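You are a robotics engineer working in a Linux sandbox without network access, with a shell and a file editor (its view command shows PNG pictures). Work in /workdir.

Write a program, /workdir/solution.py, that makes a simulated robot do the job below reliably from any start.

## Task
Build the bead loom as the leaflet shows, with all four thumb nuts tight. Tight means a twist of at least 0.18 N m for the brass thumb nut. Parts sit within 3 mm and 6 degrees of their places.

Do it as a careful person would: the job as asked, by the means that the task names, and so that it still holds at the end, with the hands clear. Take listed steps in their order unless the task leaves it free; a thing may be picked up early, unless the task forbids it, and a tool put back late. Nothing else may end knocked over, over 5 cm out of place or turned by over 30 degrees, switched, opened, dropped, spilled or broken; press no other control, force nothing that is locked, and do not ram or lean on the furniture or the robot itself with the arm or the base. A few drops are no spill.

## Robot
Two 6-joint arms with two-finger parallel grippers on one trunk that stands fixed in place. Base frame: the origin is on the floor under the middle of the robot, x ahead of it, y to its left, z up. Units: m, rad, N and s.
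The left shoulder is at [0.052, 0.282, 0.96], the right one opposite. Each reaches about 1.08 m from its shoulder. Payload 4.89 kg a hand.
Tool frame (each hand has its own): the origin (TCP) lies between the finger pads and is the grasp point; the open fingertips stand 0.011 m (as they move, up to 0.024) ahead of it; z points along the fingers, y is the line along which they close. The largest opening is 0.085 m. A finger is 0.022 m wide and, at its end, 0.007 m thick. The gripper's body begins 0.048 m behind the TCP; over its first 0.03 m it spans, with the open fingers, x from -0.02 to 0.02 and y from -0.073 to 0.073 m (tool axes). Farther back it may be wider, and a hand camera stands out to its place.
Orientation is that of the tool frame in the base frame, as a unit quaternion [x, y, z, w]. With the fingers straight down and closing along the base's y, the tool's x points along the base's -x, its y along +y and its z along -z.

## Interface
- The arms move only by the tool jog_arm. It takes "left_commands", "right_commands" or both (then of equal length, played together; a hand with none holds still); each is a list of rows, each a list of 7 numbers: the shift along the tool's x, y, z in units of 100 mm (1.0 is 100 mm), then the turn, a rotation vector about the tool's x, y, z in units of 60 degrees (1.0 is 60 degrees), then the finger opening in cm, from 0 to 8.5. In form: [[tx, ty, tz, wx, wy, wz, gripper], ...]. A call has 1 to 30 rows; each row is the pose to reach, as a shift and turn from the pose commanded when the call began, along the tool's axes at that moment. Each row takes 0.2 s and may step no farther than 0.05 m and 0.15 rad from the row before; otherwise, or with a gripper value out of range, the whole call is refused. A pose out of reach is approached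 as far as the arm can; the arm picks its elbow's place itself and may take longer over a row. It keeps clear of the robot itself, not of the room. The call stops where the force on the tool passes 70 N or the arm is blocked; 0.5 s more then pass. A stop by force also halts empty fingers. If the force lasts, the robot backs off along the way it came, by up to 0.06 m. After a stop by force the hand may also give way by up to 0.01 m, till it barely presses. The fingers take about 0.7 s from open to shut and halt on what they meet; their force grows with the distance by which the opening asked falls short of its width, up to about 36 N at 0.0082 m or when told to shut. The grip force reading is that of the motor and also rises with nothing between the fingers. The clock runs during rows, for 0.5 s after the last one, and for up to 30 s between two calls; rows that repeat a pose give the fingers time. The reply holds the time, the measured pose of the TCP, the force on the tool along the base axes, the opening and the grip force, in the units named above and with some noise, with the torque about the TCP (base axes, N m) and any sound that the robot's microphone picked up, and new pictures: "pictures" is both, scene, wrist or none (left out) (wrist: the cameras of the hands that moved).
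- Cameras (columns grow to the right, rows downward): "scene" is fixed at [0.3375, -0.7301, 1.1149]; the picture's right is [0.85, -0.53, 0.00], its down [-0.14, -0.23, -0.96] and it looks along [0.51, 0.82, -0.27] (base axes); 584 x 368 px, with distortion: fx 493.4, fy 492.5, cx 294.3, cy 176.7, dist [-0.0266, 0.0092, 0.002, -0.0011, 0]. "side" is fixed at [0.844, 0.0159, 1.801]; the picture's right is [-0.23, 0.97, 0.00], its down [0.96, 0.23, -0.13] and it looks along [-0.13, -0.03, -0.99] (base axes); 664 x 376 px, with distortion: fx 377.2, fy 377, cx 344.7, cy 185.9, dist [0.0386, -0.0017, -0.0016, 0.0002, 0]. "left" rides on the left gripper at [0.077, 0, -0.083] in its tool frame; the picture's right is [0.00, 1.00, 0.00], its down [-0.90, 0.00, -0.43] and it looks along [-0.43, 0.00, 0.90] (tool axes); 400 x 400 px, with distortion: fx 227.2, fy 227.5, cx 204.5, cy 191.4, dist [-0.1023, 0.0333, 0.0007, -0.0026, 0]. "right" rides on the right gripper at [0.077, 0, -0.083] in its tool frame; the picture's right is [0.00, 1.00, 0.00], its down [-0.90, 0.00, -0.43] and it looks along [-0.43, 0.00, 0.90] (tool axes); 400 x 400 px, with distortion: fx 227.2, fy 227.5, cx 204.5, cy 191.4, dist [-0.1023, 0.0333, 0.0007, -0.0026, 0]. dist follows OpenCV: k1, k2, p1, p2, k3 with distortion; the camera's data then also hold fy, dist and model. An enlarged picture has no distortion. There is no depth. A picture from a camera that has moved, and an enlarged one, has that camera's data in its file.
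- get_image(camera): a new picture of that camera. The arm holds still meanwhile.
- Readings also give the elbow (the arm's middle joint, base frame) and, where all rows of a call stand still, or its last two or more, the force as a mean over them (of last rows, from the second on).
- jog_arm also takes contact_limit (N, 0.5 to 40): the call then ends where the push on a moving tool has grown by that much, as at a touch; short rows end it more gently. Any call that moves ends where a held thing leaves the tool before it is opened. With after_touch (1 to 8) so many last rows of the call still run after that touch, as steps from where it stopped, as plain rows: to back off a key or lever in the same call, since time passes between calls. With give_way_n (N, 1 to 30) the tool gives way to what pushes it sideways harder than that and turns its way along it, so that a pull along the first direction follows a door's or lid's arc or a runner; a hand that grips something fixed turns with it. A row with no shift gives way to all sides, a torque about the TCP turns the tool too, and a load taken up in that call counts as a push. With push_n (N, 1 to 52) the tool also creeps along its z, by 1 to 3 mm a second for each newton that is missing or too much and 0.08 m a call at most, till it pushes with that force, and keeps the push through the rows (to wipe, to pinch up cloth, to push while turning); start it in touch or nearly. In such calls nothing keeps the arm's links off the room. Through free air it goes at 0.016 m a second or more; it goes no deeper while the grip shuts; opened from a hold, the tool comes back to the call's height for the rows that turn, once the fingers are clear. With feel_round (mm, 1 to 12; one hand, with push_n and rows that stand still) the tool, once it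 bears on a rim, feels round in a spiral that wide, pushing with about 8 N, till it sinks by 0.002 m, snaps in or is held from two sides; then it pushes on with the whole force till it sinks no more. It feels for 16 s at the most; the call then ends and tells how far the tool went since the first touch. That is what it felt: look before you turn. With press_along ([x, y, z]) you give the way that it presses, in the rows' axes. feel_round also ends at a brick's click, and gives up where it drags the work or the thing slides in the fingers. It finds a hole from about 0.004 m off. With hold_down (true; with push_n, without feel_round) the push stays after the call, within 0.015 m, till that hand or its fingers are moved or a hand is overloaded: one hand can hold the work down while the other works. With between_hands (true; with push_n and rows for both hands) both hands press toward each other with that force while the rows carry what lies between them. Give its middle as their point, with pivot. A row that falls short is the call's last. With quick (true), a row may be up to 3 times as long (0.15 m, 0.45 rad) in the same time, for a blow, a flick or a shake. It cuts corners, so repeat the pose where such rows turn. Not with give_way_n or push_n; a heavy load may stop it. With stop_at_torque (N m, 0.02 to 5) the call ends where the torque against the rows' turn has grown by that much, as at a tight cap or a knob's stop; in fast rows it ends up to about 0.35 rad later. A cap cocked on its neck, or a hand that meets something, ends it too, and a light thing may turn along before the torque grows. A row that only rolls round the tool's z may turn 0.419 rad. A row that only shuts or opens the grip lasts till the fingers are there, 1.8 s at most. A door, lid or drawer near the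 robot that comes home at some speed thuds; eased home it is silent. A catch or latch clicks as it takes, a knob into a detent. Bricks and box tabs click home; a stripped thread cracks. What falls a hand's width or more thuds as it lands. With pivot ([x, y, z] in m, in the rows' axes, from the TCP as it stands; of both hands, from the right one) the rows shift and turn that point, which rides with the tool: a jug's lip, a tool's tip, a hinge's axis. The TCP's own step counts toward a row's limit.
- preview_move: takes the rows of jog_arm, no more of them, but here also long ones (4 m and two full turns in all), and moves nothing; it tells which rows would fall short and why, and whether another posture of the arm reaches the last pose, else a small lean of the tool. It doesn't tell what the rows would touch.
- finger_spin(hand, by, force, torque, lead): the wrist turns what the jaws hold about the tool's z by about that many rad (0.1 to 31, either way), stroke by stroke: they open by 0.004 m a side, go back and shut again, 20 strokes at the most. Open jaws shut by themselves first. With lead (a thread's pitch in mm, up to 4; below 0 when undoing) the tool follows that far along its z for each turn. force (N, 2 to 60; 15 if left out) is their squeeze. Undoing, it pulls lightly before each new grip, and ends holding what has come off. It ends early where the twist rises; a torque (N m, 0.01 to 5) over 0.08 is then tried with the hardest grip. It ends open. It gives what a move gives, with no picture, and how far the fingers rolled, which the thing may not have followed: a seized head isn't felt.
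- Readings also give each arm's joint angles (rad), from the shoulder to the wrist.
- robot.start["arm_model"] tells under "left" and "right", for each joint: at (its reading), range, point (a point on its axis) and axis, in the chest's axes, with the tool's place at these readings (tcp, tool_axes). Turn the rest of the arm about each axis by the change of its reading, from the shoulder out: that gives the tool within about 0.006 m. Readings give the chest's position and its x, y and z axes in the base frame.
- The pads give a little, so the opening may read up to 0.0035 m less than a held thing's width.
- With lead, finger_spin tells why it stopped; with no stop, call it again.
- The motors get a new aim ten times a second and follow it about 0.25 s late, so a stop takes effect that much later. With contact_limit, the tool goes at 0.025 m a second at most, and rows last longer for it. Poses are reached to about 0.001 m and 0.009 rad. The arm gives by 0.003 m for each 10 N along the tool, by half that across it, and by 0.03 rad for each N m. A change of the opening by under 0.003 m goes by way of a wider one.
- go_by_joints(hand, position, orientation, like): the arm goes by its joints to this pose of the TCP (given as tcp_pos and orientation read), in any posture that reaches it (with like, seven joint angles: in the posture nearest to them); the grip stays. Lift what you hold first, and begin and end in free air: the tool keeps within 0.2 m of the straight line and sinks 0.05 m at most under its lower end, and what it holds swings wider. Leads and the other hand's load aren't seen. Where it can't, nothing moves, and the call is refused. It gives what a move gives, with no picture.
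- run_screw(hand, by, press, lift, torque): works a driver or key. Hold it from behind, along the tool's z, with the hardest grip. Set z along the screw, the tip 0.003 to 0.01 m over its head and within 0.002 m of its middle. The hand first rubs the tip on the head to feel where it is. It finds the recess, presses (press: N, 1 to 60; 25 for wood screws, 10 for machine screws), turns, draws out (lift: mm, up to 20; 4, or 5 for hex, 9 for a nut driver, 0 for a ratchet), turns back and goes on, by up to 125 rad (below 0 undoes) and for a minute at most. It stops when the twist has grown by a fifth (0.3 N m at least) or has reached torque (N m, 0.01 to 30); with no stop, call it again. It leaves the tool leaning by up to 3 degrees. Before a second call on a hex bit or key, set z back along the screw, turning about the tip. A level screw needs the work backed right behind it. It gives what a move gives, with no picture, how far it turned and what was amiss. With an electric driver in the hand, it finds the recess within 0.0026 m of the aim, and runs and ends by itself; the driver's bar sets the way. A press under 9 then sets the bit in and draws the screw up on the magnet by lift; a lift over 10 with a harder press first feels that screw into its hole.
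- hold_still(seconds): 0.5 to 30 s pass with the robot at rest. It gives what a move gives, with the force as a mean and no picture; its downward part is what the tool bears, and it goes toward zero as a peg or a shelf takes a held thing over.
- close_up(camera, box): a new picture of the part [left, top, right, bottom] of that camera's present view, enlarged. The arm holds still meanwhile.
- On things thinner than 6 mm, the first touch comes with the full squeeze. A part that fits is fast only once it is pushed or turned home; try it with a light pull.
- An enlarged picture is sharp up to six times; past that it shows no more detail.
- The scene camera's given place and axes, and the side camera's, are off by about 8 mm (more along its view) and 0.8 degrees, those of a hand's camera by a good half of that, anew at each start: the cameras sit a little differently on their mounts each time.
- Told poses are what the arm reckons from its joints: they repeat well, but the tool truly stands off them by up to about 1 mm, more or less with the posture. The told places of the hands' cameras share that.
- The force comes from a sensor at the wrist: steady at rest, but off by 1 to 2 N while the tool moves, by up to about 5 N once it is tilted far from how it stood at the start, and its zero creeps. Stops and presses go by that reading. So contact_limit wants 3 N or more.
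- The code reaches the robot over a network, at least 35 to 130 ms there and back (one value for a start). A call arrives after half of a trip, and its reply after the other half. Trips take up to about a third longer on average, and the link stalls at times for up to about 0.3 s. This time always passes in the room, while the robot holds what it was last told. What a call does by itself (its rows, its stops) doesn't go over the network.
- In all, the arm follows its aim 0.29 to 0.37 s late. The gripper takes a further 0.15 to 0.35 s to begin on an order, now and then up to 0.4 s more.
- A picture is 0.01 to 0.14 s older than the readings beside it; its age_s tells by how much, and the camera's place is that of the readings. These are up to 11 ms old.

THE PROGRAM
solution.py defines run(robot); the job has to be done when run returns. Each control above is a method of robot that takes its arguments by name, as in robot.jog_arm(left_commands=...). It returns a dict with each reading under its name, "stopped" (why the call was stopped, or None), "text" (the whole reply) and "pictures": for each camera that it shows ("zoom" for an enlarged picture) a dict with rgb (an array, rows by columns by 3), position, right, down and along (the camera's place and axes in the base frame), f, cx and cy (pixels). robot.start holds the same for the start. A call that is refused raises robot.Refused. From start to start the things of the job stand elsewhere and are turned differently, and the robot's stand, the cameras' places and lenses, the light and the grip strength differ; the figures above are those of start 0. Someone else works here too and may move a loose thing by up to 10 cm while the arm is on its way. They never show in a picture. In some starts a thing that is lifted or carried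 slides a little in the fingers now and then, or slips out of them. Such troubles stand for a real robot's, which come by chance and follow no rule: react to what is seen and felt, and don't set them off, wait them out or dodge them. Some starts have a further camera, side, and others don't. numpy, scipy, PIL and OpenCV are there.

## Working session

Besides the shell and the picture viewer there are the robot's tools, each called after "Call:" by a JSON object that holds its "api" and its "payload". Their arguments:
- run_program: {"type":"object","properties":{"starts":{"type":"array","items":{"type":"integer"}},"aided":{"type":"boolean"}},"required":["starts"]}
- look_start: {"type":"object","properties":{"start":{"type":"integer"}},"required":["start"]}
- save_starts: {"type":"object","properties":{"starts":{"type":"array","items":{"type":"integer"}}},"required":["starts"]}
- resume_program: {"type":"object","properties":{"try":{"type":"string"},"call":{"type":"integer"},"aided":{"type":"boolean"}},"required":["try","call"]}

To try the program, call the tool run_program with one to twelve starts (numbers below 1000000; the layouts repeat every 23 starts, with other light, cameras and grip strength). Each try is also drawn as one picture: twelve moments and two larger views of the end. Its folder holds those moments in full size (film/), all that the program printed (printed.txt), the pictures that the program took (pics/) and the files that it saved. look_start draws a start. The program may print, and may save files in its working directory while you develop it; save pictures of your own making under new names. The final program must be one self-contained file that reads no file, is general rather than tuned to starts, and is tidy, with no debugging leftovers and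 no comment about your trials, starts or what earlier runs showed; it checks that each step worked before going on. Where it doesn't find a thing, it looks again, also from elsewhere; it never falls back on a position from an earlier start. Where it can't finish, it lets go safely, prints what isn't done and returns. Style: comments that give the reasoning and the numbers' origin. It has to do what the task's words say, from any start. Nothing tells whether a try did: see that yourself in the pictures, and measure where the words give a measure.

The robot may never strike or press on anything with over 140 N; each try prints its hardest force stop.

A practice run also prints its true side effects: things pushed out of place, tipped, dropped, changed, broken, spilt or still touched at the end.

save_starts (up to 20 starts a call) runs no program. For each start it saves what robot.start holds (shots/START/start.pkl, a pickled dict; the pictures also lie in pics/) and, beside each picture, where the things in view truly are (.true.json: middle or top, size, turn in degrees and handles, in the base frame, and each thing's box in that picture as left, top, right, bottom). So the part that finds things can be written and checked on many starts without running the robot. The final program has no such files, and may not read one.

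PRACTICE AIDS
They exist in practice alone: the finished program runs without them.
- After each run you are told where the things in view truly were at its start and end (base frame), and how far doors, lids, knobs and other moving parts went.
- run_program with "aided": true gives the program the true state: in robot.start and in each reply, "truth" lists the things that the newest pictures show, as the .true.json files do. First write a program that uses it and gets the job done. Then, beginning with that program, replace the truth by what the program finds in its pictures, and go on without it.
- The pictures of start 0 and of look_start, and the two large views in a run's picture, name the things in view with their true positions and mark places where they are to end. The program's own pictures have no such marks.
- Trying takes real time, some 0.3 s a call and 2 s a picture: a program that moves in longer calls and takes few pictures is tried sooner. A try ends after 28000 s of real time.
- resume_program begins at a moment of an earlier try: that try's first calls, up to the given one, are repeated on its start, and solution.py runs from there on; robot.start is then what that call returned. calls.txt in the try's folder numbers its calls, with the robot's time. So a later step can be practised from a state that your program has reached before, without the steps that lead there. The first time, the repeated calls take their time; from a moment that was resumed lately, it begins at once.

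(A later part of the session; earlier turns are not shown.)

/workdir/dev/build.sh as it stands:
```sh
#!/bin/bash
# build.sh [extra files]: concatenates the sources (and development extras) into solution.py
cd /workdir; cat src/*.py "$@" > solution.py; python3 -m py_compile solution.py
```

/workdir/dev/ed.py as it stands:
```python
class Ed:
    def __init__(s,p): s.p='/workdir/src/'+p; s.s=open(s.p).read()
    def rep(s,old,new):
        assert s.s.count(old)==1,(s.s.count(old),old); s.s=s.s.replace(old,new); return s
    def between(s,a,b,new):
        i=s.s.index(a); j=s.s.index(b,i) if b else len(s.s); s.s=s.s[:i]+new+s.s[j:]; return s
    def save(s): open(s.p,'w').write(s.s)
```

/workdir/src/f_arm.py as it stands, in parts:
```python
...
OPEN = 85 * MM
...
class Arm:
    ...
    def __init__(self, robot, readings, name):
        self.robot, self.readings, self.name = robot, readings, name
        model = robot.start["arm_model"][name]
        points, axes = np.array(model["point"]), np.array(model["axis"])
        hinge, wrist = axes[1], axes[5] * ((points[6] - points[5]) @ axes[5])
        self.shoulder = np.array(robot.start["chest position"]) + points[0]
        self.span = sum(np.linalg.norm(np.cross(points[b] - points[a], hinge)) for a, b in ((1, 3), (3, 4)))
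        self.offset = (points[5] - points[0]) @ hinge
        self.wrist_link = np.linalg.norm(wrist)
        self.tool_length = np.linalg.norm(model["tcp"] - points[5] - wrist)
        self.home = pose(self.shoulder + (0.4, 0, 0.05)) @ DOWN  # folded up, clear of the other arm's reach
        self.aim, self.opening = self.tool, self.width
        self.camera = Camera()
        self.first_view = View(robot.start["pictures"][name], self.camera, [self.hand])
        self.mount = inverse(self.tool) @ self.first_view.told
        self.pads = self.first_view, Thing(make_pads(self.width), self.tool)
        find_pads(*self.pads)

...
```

Call:
{"api": "run_program", "payload": {"starts": [3,6,2,18], "aided": true}}

```text
start 3: the program ran to its end; ended at 3 s after 17 calls; force stops 0; side effects: none; picture: runs/014_start3/film.png
truly, at the start (base frame, m): bead loom base middle [0.875, 0.025, 0.792], turned -90.0 degrees; teal bead dish middle [0.677, 0.081, 0.759], turned 168.0 degrees; notched loom side middle [0.81, 0.215, 0.775], turned 0.0 degrees; loom cap rail middle [0.81, -0.165, 0.762], turned 0.0 degrees; warp roller middle [0.885, 0.334, 0.766], turned -90.0 degrees; coil bar middle [0.885, -0.281, 0.766], turned -90.0 degrees; notched loom side middle [0.81, 0.27, 0.775], turned 0.0 degrees; loom cap rail middle [0.81, -0.215, 0.762], turned 0.0 degrees; warp roller middle [0.75, 0.334, 0.766], turned -90.0 degrees; coil bar middle [0.75, -0.281, 0.766], turned -90.0 degrees; brass thumb nut middle [0.619, -0.039, 0.747], turned 55.0 degrees; brass thumb nut middle [0.766, 0.154, 0.757], turned 133.0 degrees; brass thumb nut middle [0.623, -0.159, 0.747], turned -83.0 degrees; brass thumb nut middle [0.613, -0.11, 0.747], turned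 49.0 degrees; blue bead board middle [0.81, 0.025, 0.753], turned -90.0 degrees
truly, at the end (base frame, m): bead loom base middle [0.875, 0.025, 0.792], turned -90.0 degrees; teal bead dish middle [0.677, 0.081, 0.759], turned 168.0 degrees; notched loom side middle [0.81, 0.215, 0.775], turned 0.0 degrees; loom cap rail middle [0.81, -0.165, 0.762], turned 0.0 degrees; warp roller middle [0.885, 0.334, 0.766], turned -90.0 degrees; coil bar middle [0.885, -0.281, 0.766], turned -90.0 degrees; notched loom side middle [0.81, 0.27, 0.775], turned 0.0 degrees; loom cap rail middle [0.81, -0.215, 0.762], turned 0.0 degrees; warp roller middle [0.75, 0.334, 0.766], turned -90.0 degrees; coil bar middle [0.75, -0.281, 0.766], turned -90.0 degrees; brass thumb nut middle [0.619, -0.039, 0.747], turned 55.0 degrees; brass thumb nut middle [0.766, 0.154, 0.757], turned 133.0 degrees; brass thumb nut middle [0.623, -0.159, 0.747], turned -83.0 degrees; brass thumb nut middle [0.613, -0.11, 0.747], turned 49.0 degrees; blue bead board middle [0.81, 0.025, 0.753], turned -90.0 degrees
Trouble: the robot refused a call (8.53 is not a number from 0 to 8.5).
Trouble: the robot refused a call (8.53 is not a number from 0 to 8.5).
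Trouble: the robot refused a call (8.53 is not a number from 0 to 8.5).
Trouble: the robot refused a call (8.53 is not a number from 0 to 8.5).
Trouble: the robot refused a call (8.53 is not a number from 0 to 8.5).
Trouble: the robot refused a call (8.53 is not a number from 0 to 8.5).
Trouble: the robot refused a call (8.53 is not a number from 0 to 8.5).
Trouble: the robot refused a call (8.53 is not a number from 0 to 8.5).
Trouble: the robot refused a call (8.53 is not a number from 0 to 8.5).
Trouble: the robot refused a call (8.53 is not a number from 0 to 8.5).
Trouble: the robot refused a call (8.53 is not a number from 0 to 8.5).
Trouble: the robot refused a call (8.53 is not a number from 0 to 8.5).
Trouble: the robot refused a call (8.53 is not a number from 0 to 8.5).
Trouble: the robot refused a call (8.53 is not a number from 0 to 8.5).
Trouble: the robot refused a call (8.53 is not a number from 0 to 8.5).
Trouble: the robot refused a call (8.53 is not a number from 0 to 8.5).
Trouble: the robot refused a call (8.53 is not a number from 0 to 8.5).
Not done: dish not fitted, side not fitted, side not fitted, roller not fitted, roller not fitted, coil bar not fitted, coil bar not fitted, rail not fitted, rail not fitted, nut not fitted, nut not fitted, nut not fitted, nut not fitted.
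t 0.0 calls 18 cpu 1

start 6: the program ran to its end; ended at 3 s after 17 calls; force stops 0; side effects: none; picture: runs/014_start6/film.png
truly, at the start (base frame, m): bead loom base middle [0.875, 0.075, 0.792], turned -90.0 degrees; teal bead dish middle [0.751, 0.082, 0.759], turned 87.0 degrees; notched loom side middle [0.81, 0.265, 0.775], turned 0.0 degrees; loom cap rail middle [0.81, -0.115, 0.762], turned 0.0 degrees; warp roller middle [0.885, 0.384, 0.766], turned -90.0 degrees; coil bar middle [0.885, -0.231, 0.766], turned -90.0 degrees; notched loom side middle [0.81, 0.32, 0.775], turned 0.0 degrees; loom cap rail middle [0.81, -0.165, 0.762], turned 0.0 degrees; warp roller middle [0.75, 0.384, 0.766], turned -90.0 degrees; coil bar middle [0.75, -0.231, 0.766], turned -90.0 degrees; brass thumb nut middle [0.662, 0.042, 0.757], turned 22.0 degrees; brass thumb nut middle [0.768, -0.032, 0.757], turned 97.0 degrees; brass thumb nut middle [0.628, -0.083, 0.747], turned -165.0 degrees; brass thumb nut middle [0.668, 0.18, 0.757], turned -20.0 degrees; blue bead board middle [0.81, 0.075, 0.753], turned -90.0 degrees
truly, at the end (base frame, m): bead loom base middle [0.875, 0.075, 0.792], turned -90.0 degrees; teal bead dish middle [0.751, 0.082, 0.759], turned 87.0 degrees; notched loom side middle [0.81, 0.265, 0.775], turned 0.0 degrees; loom cap rail middle [0.81, -0.115, 0.762], turned 0.0 degrees; warp roller middle [0.885, 0.384, 0.766], turned -90.0 degrees; coil bar middle [0.885, -0.231, 0.766], turned -90.0 degrees; notched loom side middle [0.81, 0.32, 0.775], turned 0.0 degrees; loom cap rail middle [0.81, -0.165, 0.762], turned 0.0 degrees; warp roller middle [0.75, 0.384, 0.766], turned -90.0 degrees; coil bar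 middle [0.75, -0.231, 0.766], turned -90.0 degrees; brass thumb nut middle [0.662, 0.042, 0.757], turned 22.0 degrees; brass thumb nut middle [0.768, -0.032, 0.757], turned 97.0 degrees; brass thumb nut middle [0.628, -0.083, 0.747], turned -165.0 degrees; brass thumb nut middle [0.668, 0.18, 0.757], turned -20.0 degrees; blue bead board middle [0.81, 0.075, 0.753], turned -90.0 degrees
Trouble: the robot refused a call (8.53 is not a number from 0 to 8.5).
Trouble: the robot refused a call (8.53 is not a number from 0 to 8.5).
Trouble: the robot refused a call (8.53 is not a number from 0 to 8.5).
Trouble: the robot refused a call (8.53 is not a number from 0 to 8.5).
Trouble: the robot refused a call (8.53 is not a number from 0 to 8.5).
Trouble: the robot refused a call (8.53 is not a number from 0 to 8.5).
Trouble: the robot refused a call (8.53 is not a number from 0 to 8.5).
Trouble: the robot refused a call (8.53 is not a number from 0 to 8.5).
Trouble: the robot refused a call (8.53 is not a number from 0 to 8.5).
Trouble: the robot refused a call (8.53 is not a number from 0 to 8.5).
Trouble: the robot refused a call (8.53 is not a number from 0 to 8.5).
Trouble: the robot refused a call (8.53 is not a number from 0 to 8.5).
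Trouble: the robot refused a call (8.53 is not a number from 0 to 8.5).
Trouble: the robot refused a call (8.53 is not a number from 0 to 8.5).
Trouble: the robot refused a call (8.53 is not a number from 0 to 8.5).
Trouble: the robot refused a call (8.53 is not a number from 0 to 8.5).
Trouble: the robot refused a call (8.53 is not a number from 0 to 8.5).
Not done: dish not fitted, side not fitted, side not fitted, roller not fitted, roller not fitted, coil bar not fitted, coil bar not fitted, rail not fitted, rail not fitted, nut not fitted, nut not fitted, nut not fitted, nut not fitted.
t 0.0 calls 18 cpu 1

start 2: the program ran to its end; ended at 3 s after 17 calls; force stops 0; side effects: none; picture: runs/014_start2/film.png
truly, at the start (base frame, m): bead loom base middle [0.672, 0.566, 0.792], turned -45.0 degrees; teal bead dish middle [0.52, 0.52, 0.759], turned -45.0 degrees; notched loom side middle [0.491, 0.654, 0.775], turned 45.0 degrees; loom cap rail middle [0.76, 0.385, 0.762], turned 45.0 degrees; warp roller middle [0.46, 0.791, 0.766], turned -45.0 degrees; coil bar middle [0.895, 0.356, 0.766], turned -45.0 degrees; notched loom side middle [0.387, 0.659, 0.775], turned 45.0 degrees; loom cap rail middle [0.795, 0.35, 0.762], turned 45.0 degrees; warp roller middle [0.365, 0.696, 0.766], turned -45.0 degrees; coil bar middle [0.8, 0.261, 0.766], turned -45.0 degrees; brass thumb nut middle [0.669, 0.355, 0.757], turned -149.0 degrees; brass thumb nut middle [0.573, 0.296, 0.747], turned 41.0 degrees; brass thumb nut middle [0.467, 0.409, 0.747], turned 28.0 degrees; brass thumb nut middle [0.799, 0.195, 0.757], turned 78.0 degrees
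truly, at the end (base frame, m): bead loom base middle [0.672, 0.566, 0.792], turned -45.0 degrees; teal bead dish middle [0.52, 0.52, 0.759], turned -45.0 degrees; notched loom side middle [0.491, 0.654, 0.775], turned 45.0 degrees; loom cap rail middle [0.76, 0.385, 0.762], turned 45.0 degrees; warp roller middle [0.46, 0.791, 0.766], turned -45.0 degrees; coil bar middle [0.895, 0.356, 0.766], turned -45.0 degrees; notched loom side middle [0.387, 0.659, 0.775], turned 45.0 degrees; loom cap rail middle [0.795, 0.35, 0.762], turned 45.0 degrees; warp roller middle [0.365, 0.696, 0.766], turned -45.0 degrees; coil bar middle [0.8, 0.261, 0.766], turned -45.0 degrees; brass thumb nut middle [0.669, 0.355, 0.757], turned -149.0 degrees; brass thumb nut middle [0.573, 0.296, 0.747], turned 41.0 degrees; brass thumb nut middle [0.467, 0.409, 0.747], turned 28.0 degrees; brass thumb nut middle [0.799, 0.195, 0.757], turned 78.0 degrees
Trouble: the robot refused a call (8.51 is not a number from 0 to 8.5).
Trouble: the robot refused a call (8.51 is not a number from 0 to 8.5).
Trouble: the robot refused a call (8.51 is not a number from 0 to 8.5).
Trouble: the robot refused a call (8.51 is not a number from 0 to 8.5).
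Trouble: the robot refused a call (8.51 is not a number from 0 to 8.5).
Trouble: the robot refused a call (8.51 is not a number from 0 to 8.5).
Trouble: the robot refused a call (8.51 is not a number from 0 to 8.5).
Trouble: the robot refused a call (8.51 is not a number from 0 to 8.5).
Trouble: the robot refused a call (8.51 is not a number from 0 to 8.5).
Trouble: the robot refused a call (8.51 is not a number from 0 to 8.5).
Trouble: the robot refused a call (8.51 is not a number from 0 to 8.5).
Trouble: the robot refused a call (8.51 is not a number from 0 to 8.5).
Trouble: the robot refused a call (8.51 is not a number from 0 to 8.5).
Trouble: the robot refused a call (8.51 is not a number from 0 to 8.5).
Trouble: the robot refused a call (8.51 is not a number from 0 to 8.5).
Trouble: the robot refused a call (8.51 is not a number from 0 to 8.5).
Trouble: the robot refused a call (8.51 is not a number from 0 to 8.5).
Not done: dish not fitted, side not fitted, side not fitted, roller not fitted, roller not fitted, coil bar not fitted, coil bar not fitted, rail not fitted, rail not fitted, nut not fitted, nut not fitted, nut not fitted, nut not fitted.
t 0.0 calls 18 cpu 1

start 18: the program ran to its end; ended at 2 s after 17 calls; force stops 0; side effects: none; picture: runs/014_start18/film.png
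truly, at the start (base frame, m): bead loom base middle [0.875, 0.025, 0.792], turned -90.0 degrees; teal bead dish middle [0.703, -0.072, 0.759], turned 1.0 degrees; notched loom side middle [0.81, 0.215, 0.775], turned 0.0 degrees; loom cap rail middle [0.81, -0.165, 0.762], turned 0.0 degrees; warp roller middle [0.885, 0.334, 0.766], turned -90.0 degrees; coil bar middle [0.885, -0.281, 0.766], turned -90.0 degrees; notched loom side middle [0.81, 0.27, 0.775], turned 0.0 degrees; loom cap rail middle [0.81, -0.215, 0.762], turned 0.0 degrees; warp roller middle [0.75, 0.334, 0.766], turned -90.0 degrees; coil bar middle [0.75, -0.281, 0.766], turned -90.0 degrees; brass thumb nut middle [0.758, -0.332, 0.757], turned 104.0 degrees; brass thumb nut middle [0.628, 0.077, 0.747], turned -143.0 degrees; brass thumb nut middle [0.661, 0.016, 0.757], turned -102.0 degrees; brass thumb nut middle [0.636, 0.201, 0.751], turned -82.0 degrees; blue bead board middle [0.81, 0.025, 0.753], turned -90.0 degrees
truly, at the end (base frame, m): bead loom base middle [0.875, 0.025, 0.792], turned -90.0 degrees; teal bead dish middle [0.703, -0.072, 0.759], turned 1.0 degrees; notched loom side middle [0.81, 0.215, 0.775], turned 0.0 degrees; loom cap rail middle [0.81, -0.165, 0.762], turned 0.0 degrees; warp roller middle [0.885, 0.334, 0.766], turned -90.0 degrees; coil bar middle [0.885, -0.281, 0.766], turned -90.0 degrees; notched loom side middle [0.81, 0.27, 0.775], turned 0.0 degrees; loom cap rail middle [0.81, -0.215, 0.762], turned 0.0 degrees; warp roller middle [0.75, 0.334, 0.766], turned -90.0 degrees; coil bar middle [0.75, -0.281, 0.766], turned -90.0 degrees; brass thumb nut middle [0.758, -0.332, 0.757], turned 104.0 degrees; brass thumb nut middle [0.628,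 0.077, 0.747], turned -143.0 degrees; brass thumb nut middle [0.661, 0.016, 0.757], turned -102.0 degrees; brass thumb nut middle [0.636, 0.201, 0.751], turned -82.0 degrees; blue bead board middle [0.81, 0.025, 0.753], turned -90.0 degrees
Trouble: the robot refused a call (8.53 is not a number from 0 to 8.5).
Trouble: the robot refused a call (8.53 is not a number from 0 to 8.5).
Trouble: the robot refused a call (8.53 is not a number from 0 to 8.5).
Trouble: the robot refused a call (8.53 is not a number from 0 to 8.5).
Trouble: the robot refused a call (8.53 is not a number from 0 to 8.5).
Trouble: the robot refused a call (8.53 is not a number from 0 to 8.5).
Trouble: the robot refused a call (8.53 is not a number from 0 to 8.5).
Trouble: the robot refused a call (8.53 is not a number from 0 to 8.5).
Trouble: the robot refused a call (8.53 is not a number from 0 to 8.5).
Trouble: the robot refused a call (8.53 is not a number from 0 to 8.5).
Trouble: the robot refused a call (8.53 is not a number from 0 to 8.5).
Trouble: the robot refused a call (8.53 is not a number from 0 to 8.5).
Trouble: the robot refused a call (8.53 is not a number from 0 to 8.5).
Trouble: the robot refused a call (8.53 is not a number from 0 to 8.5).
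Trouble: the robot refused a call (8.53 is not a number from 0 to 8.5).
Trouble: the robot refused a call (8.53 is not a number from 0 to 8.5).
Trouble: the robot refused a call (8.53 is not a number from 0 to 8.5).
Not done: dish not fitted, side not fitted, side not fitted, roller not fitted, roller not fitted, coil bar not fitted, coil bar not fitted, rail not fitted, rail not fitted, nut not fitted, nut not fitted, nut not fitted, nut not fitted.
t 0.0 calls 18 cpu 1
```

```bash
cd /workdir/dev; python3 - <<'E'
from ed import Ed
Ed('f_arm.py').rep("self.aim, self.opening = self.tool, self.width","self.aim, self.opening = self.tool, OPEN").save()
E
cd ..; dev/build.sh dev/x_dev.py
```

```text
(no output)
```

Call:
{"api": "run_program", "payload": {"starts": [3,6,2,18], "aided": true}}

```text
start 3: the program ran to its end; ended at 202 s after 104 calls; force stops 0; side effects: loom roller is still touched; picture: runs/015_start3/film.png
truly, at the start (base frame, m): bead loom base middle [0.875, 0.025, 0.792], turned -90.0 degrees; teal bead dish middle [0.677, 0.081, 0.759], turned 168.0 degrees; notched loom side middle [0.81, 0.215, 0.775], turned 0.0 degrees; loom cap rail middle [0.81, -0.165, 0.762], turned 0.0 degrees; warp roller middle [0.885, 0.334, 0.766], turned -90.0 degrees; coil bar middle [0.885, -0.281, 0.766], turned -90.0 degrees; notched loom side middle [0.81, 0.27, 0.775], turned 0.0 degrees; loom cap rail middle [0.81, -0.215, 0.762], turned 0.0 degrees; warp roller middle [0.75, 0.334, 0.766], turned -90.0 degrees; coil bar middle [0.75, -0.281, 0.766], turned -90.0 degrees; brass thumb nut middle [0.619, -0.039, 0.747], turned 55.0 degrees; brass thumb nut middle [0.766, 0.154, 0.757], turned 133.0 degrees; brass thumb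 nut middle [0.623, -0.159, 0.747], turned -83.0 degrees; brass thumb nut middle [0.613, -0.11, 0.747], turned 49.0 degrees; blue bead board middle [0.81, 0.025, 0.753], turned -90.0 degrees
truly, at the end (base frame, m): bead loom base middle [0.805, 0.018, 0.792], turned -90.0 degrees; teal bead dish middle [0.806, 0.018, 0.776], turned 90.0 degrees; notched loom side middle [0.765, 0.017, 0.792], turned -90.0 degrees; loom cap rail middle [0.81, -0.165, 0.762], turned 0.0 degrees; warp roller middle [0.806, -0.094, 0.858], turned -90.0 degrees; coil bar middle [0.885, -0.281, 0.766], turned -90.0 degrees; notched loom side middle [0.845, 0.018, 0.792], turned -90.0 degrees; loom cap rail middle [0.81, -0.215, 0.762], turned 0.0 degrees; warp roller middle [0.75, 0.334, 0.766], turned -90.0 degrees; coil bar middle [0.75, -0.281, 0.766], turned -90.0 degrees; brass thumb nut middle [0.619, -0.039, 0.747], turned 55.0 degrees; brass thumb nut middle [0.71, 0.146, 0.757], turned 134.0 degrees; brass thumb nut middle [0.623, -0.159, 0.747], turned -83.0 degrees; brass thumb nut middle [0.613, -0.11, 0.747], turned 49.0 degrees; blue bead board middle [0.81, 0.025, 0.753], turned -90.0 degrees; bead loom leaflet middle [1.087, 0.003, 0.873], turned -88.0 degrees
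   job.build()
    ~~~~~~~~~^^
  File "solution.py", line 1661, in build
    self.step()
    ~~~~~~~~~^^
  File "solution.py", line 1620, in step
    (self.start_nut if shape is NUT else self.insert)(transfer, index)
    ~~~~~~~~~~~~~~~~~~~~~~~~~~~~~~~~~~~~~~~~~~~~~~~~~^^^^^^^^^^^^^^^^^
  File "solution.py", line 1742, in g
    try: r = f(self, *a, **k)
             ~^^^^^^^^^^^^^^^
  File "solution.py", line 1501, in insert
    if self.seat(arm, drop, place.entry):
       ~~~~~~~~~^^^^^^^^^^^^^^^^^^^^^^^^
  File "solution.py", line 1742, in g
    try: r = f(self, *a, **k)
             ~^^^^^^^^^^^^^^^
  File "solution.py", line 1480, in seat
    stages = [(entry - 14 * MM, 2 * MM), (5 * MM, 5 * MM)] * (entry > 20 * MM) + [(-4 * MM, 1.5 * MM)]
             ~~~~~~~~~~~~~~~~~~~~~~~~~~~~~~~~~~~~~~~~~~~~~~^~~~~~~~~~~~~~~~~~~
TypeError: can't multiply sequence by non-int of type 'numpy.bool'

t 201.4 calls 105 cpu 16

start 6: the program ran to its end; ended at 266 s after 127 calls; force stops 0; side effects: loom roller is still touched; picture: runs/015_start6/film.png
truly, at the start (base frame, m): bead loom base middle [0.875, 0.075, 0.792], turned -90.0 degrees; teal bead dish middle [0.751, 0.082, 0.759], turned 87.0 degrees; notched loom side middle [0.81, 0.265, 0.775], turned 0.0 degrees; loom cap rail middle [0.81, -0.115, 0.762], turned 0.0 degrees; warp roller middle [0.885, 0.384, 0.766], turned -90.0 degrees; coil bar middle [0.885, -0.231, 0.766], turned -90.0 degrees; notched loom side middle [0.81, 0.32, 0.775], turned 0.0 degrees; loom cap rail middle [0.81, -0.165, 0.762], turned 0.0 degrees; warp roller middle [0.75, 0.384, 0.766], turned -90.0 degrees; coil bar middle [0.75, -0.231, 0.766], turned -90.0 degrees; brass thumb nut middle [0.662,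 0.042, 0.757], turned 22.0 degrees; brass thumb nut middle [0.768, -0.032, 0.757], turned 97.0 degrees; brass thumb nut middle [0.628, -0.083, 0.747], turned -165.0 degrees; brass thumb nut middle [0.668, 0.18, 0.757], turned -20.0 degrees; blue bead board middle [0.81, 0.075, 0.753], turned -90.0 degrees
truly, at the end (base frame, m): bead loom base middle [0.772, 0.068, 0.792], turned -89.0 degrees; teal bead dish middle [0.772, 0.069, 0.776], turned 91.0 degrees; notched loom side middle [0.812, 0.07, 0.792], turned -89.0 degrees; loom cap rail middle [0.81, -0.115, 0.762], turned 0.0 degrees; warp roller middle [0.774, -0.045, 0.858], turned -89.0 degrees; coil bar middle [0.885, -0.231, 0.766], turned -90.0 degrees; notched loom side middle [0.732, 0.067, 0.792], turned -89.0 degrees; loom cap rail middle [0.81, -0.165, 0.762], turned 0.0 degrees; warp roller middle [0.75, 0.384, 0.766], turned -90.0 degrees; coil bar middle [0.75, -0.231, 0.766], turned -90.0 degrees; brass thumb nut middle [0.662, 0.042, 0.757], turned 22.0 degrees; brass thumb nut middle [0.669, -0.025, 0.757], turned 98.0 degrees; brass thumb nut middle [0.628, -0.083, 0.747], turned -165.0 degrees; brass thumb nut middle [0.668, 0.18, 0.757], turned -20.0 degrees; blue bead board middle [0.81, 0.075, 0.753], turned -90.0 degrees; bead loom leaflet middle [1.089, 0.073, 0.873], turned -93.0 degrees
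   job.build()
    ~~~~~~~~~^^
  File "solution.py", line 1661, in build
    self.step()
    ~~~~~~~~~^^
  File "solution.py", line 1620, in step
    (self.start_nut if shape is NUT else self.insert)(transfer, index)
    ~~~~~~~~~~~~~~~~~~~~~~~~~~~~~~~~~~~~~~~~~~~~~~~~~^^^^^^^^^^^^^^^^^
  File "solution.py", line 1742, in g
    try: r = f(self, *a, **k)
             ~^^^^^^^^^^^^^^^
  File "solution.py", line 1501, in insert
    if self.seat(arm, drop, place.entry):
       ~~~~~~~~~^^^^^^^^^^^^^^^^^^^^^^^^
  File "solution.py", line 1742, in g
    try: r = f(self, *a, **k)
             ~^^^^^^^^^^^^^^^
  File "solution.py", line 1480, in seat
    stages = [(entry - 14 * MM, 2 * MM), (5 * MM, 5 * MM)] * (entry > 20 * MM) + [(-4 * MM, 1.5 * MM)]
             ~~~~~~~~~~~~~~~~~~~~~~~~~~~~~~~~~~~~~~~~~~~~~~^~~~~~~~~~~~~~~~~~~
TypeError: can't multiply sequence by non-int of type 'numpy.bool'

t 266.1 calls 128 cpu 49

start 2: the program ran to its end; ended at 164 s after 84 calls; force stops 0; side effects: loom roller is still touched; picture: runs/015_start2/film.png
truly, at the start (base frame, m): bead loom base middle [0.672, 0.566, 0.792], turned -45.0 degrees; teal bead dish middle [0.52, 0.52, 0.759], turned -45.0 degrees; notched loom side middle [0.491, 0.654, 0.775], turned 45.0 degrees; loom cap rail middle [0.76, 0.385, 0.762], turned 45.0 degrees; warp roller middle [0.46, 0.791, 0.766], turned -45.0 degrees; coil bar middle [0.895, 0.356, 0.766], turned -45.0 degrees; notched loom side middle [0.387, 0.659, 0.775], turned 45.0 degrees; loom cap rail middle [0.795, 0.35, 0.762], turned 45.0 degrees; warp roller middle [0.365, 0.696, 0.766], turned -45.0 degrees; coil bar middle [0.8, 0.261, 0.766], turned -45.0 degrees; brass thumb nut middle [0.669,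 0.355, 0.757], turned -149.0 degrees; brass thumb nut middle [0.573, 0.296, 0.747], turned 41.0 degrees; brass thumb nut middle [0.467, 0.409, 0.747], turned 28.0 degrees; brass thumb nut middle [0.799, 0.195, 0.757], turned 78.0 degrees
truly, at the end (base frame, m): bead loom base middle [0.672, 0.566, 0.792], turned -45.0 degrees; teal bead dish middle [0.672, 0.566, 0.776], turned -45.0 degrees; notched loom side middle [0.643, 0.538, 0.792], turned -45.0 degrees; loom cap rail middle [0.76, 0.385, 0.762], turned 45.0 degrees; warp roller middle [0.593, 0.645, 0.859], turned -45.0 degrees; coil bar middle [0.895, 0.356, 0.766], turned -45.0 degrees; notched loom side middle [0.7, 0.594, 0.792], turned -45.0 degrees; loom cap rail middle [0.796, 0.35, 0.762], turned 45.0 degrees; warp roller middle [0.365, 0.696, 0.766], turned -45.0 degrees; coil bar middle [0.8, 0.261, 0.766], turned -45.0 degrees; brass thumb nut middle [0.669, 0.355, 0.757], turned -149.0 degrees; brass thumb nut middle [0.573, 0.296, 0.747], turned 41.0 degrees; brass thumb nut middle [0.467, 0.409, 0.747], turned 28.0 degrees; brass thumb nut middle [0.799, 0.195, 0.757], turned 78.0 degrees; blue bead board middle [0.626, 0.52, 0.753], turned -45.0 degrees; bead loom leaflet middle [0.777, 0.762, 0.873], turned -47.0 degrees
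   job.build()
    ~~~~~~~~~^^
  File "solution.py", line 1661, in build
    self.step()
    ~~~~~~~~~^^
  File "solution.py", line 1620, in step
    (self.start_nut if shape is NUT else self.insert)(transfer, index)
    ~~~~~~~~~~~~~~~~~~~~~~~~~~~~~~~~~~~~~~~~~~~~~~~~~^^^^^^^^^^^^^^^^^
  File "solution.py", line 1742, in g
    try: r = f(self, *a, **k)
             ~^^^^^^^^^^^^^^^
  File "solution.py", line 1501, in insert
    if self.seat(arm, drop, place.entry):
       ~~~~~~~~~^^^^^^^^^^^^^^^^^^^^^^^^
  File "solution.py", line 1742, in g
    try: r = f(self, *a, **k)
             ~^^^^^^^^^^^^^^^
  File "solution.py", line 1480, in seat
    stages = [(entry - 14 * MM, 2 * MM), (5 * MM, 5 * MM)] * (entry > 20 * MM) + [(-4 * MM, 1.5 * MM)]
             ~~~~~~~~~~~~~~~~~~~~~~~~~~~~~~~~~~~~~~~~~~~~~~^~~~~~~~~~~~~~~~~~~
TypeError: can't multiply sequence by non-int of type 'numpy.bool'

t 163.8 calls 85 cpu 14

start 18: the program ran to its end; ended at 322 s after 162 calls; force stops 0; side effects: loom roller is still touched; picture: runs/015_start18/film.png
truly, at the start (base frame, m): bead loom base middle [0.875, 0.025, 0.792], turned -90.0 degrees; teal bead dish middle [0.703, -0.072, 0.759], turned 1.0 degrees; notched loom side middle [0.81, 0.215, 0.775], turned 0.0 degrees; loom cap rail middle [0.81, -0.165, 0.762], turned 0.0 degrees; warp roller middle [0.885, 0.334, 0.766], turned -90.0 degrees; coil bar middle [0.885, -0.281, 0.766], turned -90.0 degrees; notched loom side middle [0.81, 0.27, 0.775], turned 0.0 degrees; loom cap rail middle [0.81, -0.215, 0.762], turned 0.0 degrees; warp roller middle [0.75, 0.334, 0.766], turned -90.0 degrees; coil bar middle [0.75, -0.281, 0.766], turned -90.0 degrees; brass thumb nut middle [0.758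, -0.332, 0.757], turned 104.0 degrees; brass thumb nut middle [0.628, 0.077, 0.747], turned -143.0 degrees; brass thumb nut middle [0.661, 0.016, 0.757], turned -102.0 degrees; brass thumb nut middle [0.636, 0.201, 0.751], turned -82.0 degrees; blue bead board middle [0.81, 0.025, 0.753], turned -90.0 degrees
truly, at the end (base frame, m): bead loom base middle [0.804, 0.017, 0.792], turned -90.0 degrees; teal bead dish middle [0.804, 0.016, 0.776], turned 91.0 degrees; notched loom side middle [0.763, 0.017, 0.792], turned -90.0 degrees; loom cap rail middle [0.81, -0.165, 0.762], turned 0.0 degrees; warp roller middle [0.806, -0.095, 0.857], turned -90.0 degrees; coil bar middle [0.885, -0.281, 0.766], turned -90.0 degrees; notched loom side middle [0.844, 0.017, 0.792], turned -90.0 degrees; loom cap rail middle [0.81, -0.215, 0.762], turned 0.0 degrees; warp roller middle [0.75, 0.334, 0.766], turned -90.0 degrees; coil bar middle [0.75, -0.281, 0.766], turned -90.0 degrees; brass thumb nut middle [0.758, -0.332, 0.757], turned 104.0 degrees; brass thumb nut middle [0.628, 0.077, 0.747], turned -143.0 degrees; brass thumb nut middle [0.661, 0.016, 0.757], turned -102.0 degrees; brass thumb nut middle [0.636, 0.201, 0.751], turned -82.0 degrees; blue bead board middle [0.81, 0.025, 0.753], turned -90.0 degrees; bead loom leaflet middle [1.082, -0.037, 0.873], turned -89.0 degrees
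Trouble: the base cannot be brought within reach.
Trouble: the base cannot be brought within reach.
   job.build()
    ~~~~~~~~~^^
  File "solution.py", line 1661, in build
    self.step()
    ~~~~~~~~~^^
  File "solution.py", line 1620, in step
    (self.start_nut if shape is NUT else self.insert)(transfer, index)
    ~~~~~~~~~~~~~~~~~~~~~~~~~~~~~~~~~~~~~~~~~~~~~~~~~^^^^^^^^^^^^^^^^^
  File "solution.py", line 1742, in g
    try: r = f(self, *a, **k)
             ~^^^^^^^^^^^^^^^
  File "solution.py", line 1501, in insert
    if self.seat(arm, drop, place.entry):
       ~~~~~~~~~^^^^^^^^^^^^^^^^^^^^^^^^
  File "solution.py", line 1742, in g
    try: r = f(self, *a, **k)
             ~^^^^^^^^^^^^^^^
  File "solution.py", line 1480, in seat
    stages = [(entry - 14 * MM, 2 * MM), (5 * MM, 5 * MM)] * (entry > 20 * MM) + [(-4 * MM, 1.5 * MM)]
             ~~~~~~~~~~~~~~~~~~~~~~~~~~~~~~~~~~~~~~~~~~~~~~^~~~~~~~~~~~~~~~~~~
TypeError: can't multiply sequence by non-int of type 'numpy.bool'

t 321.6 calls 163 cpu 47
```

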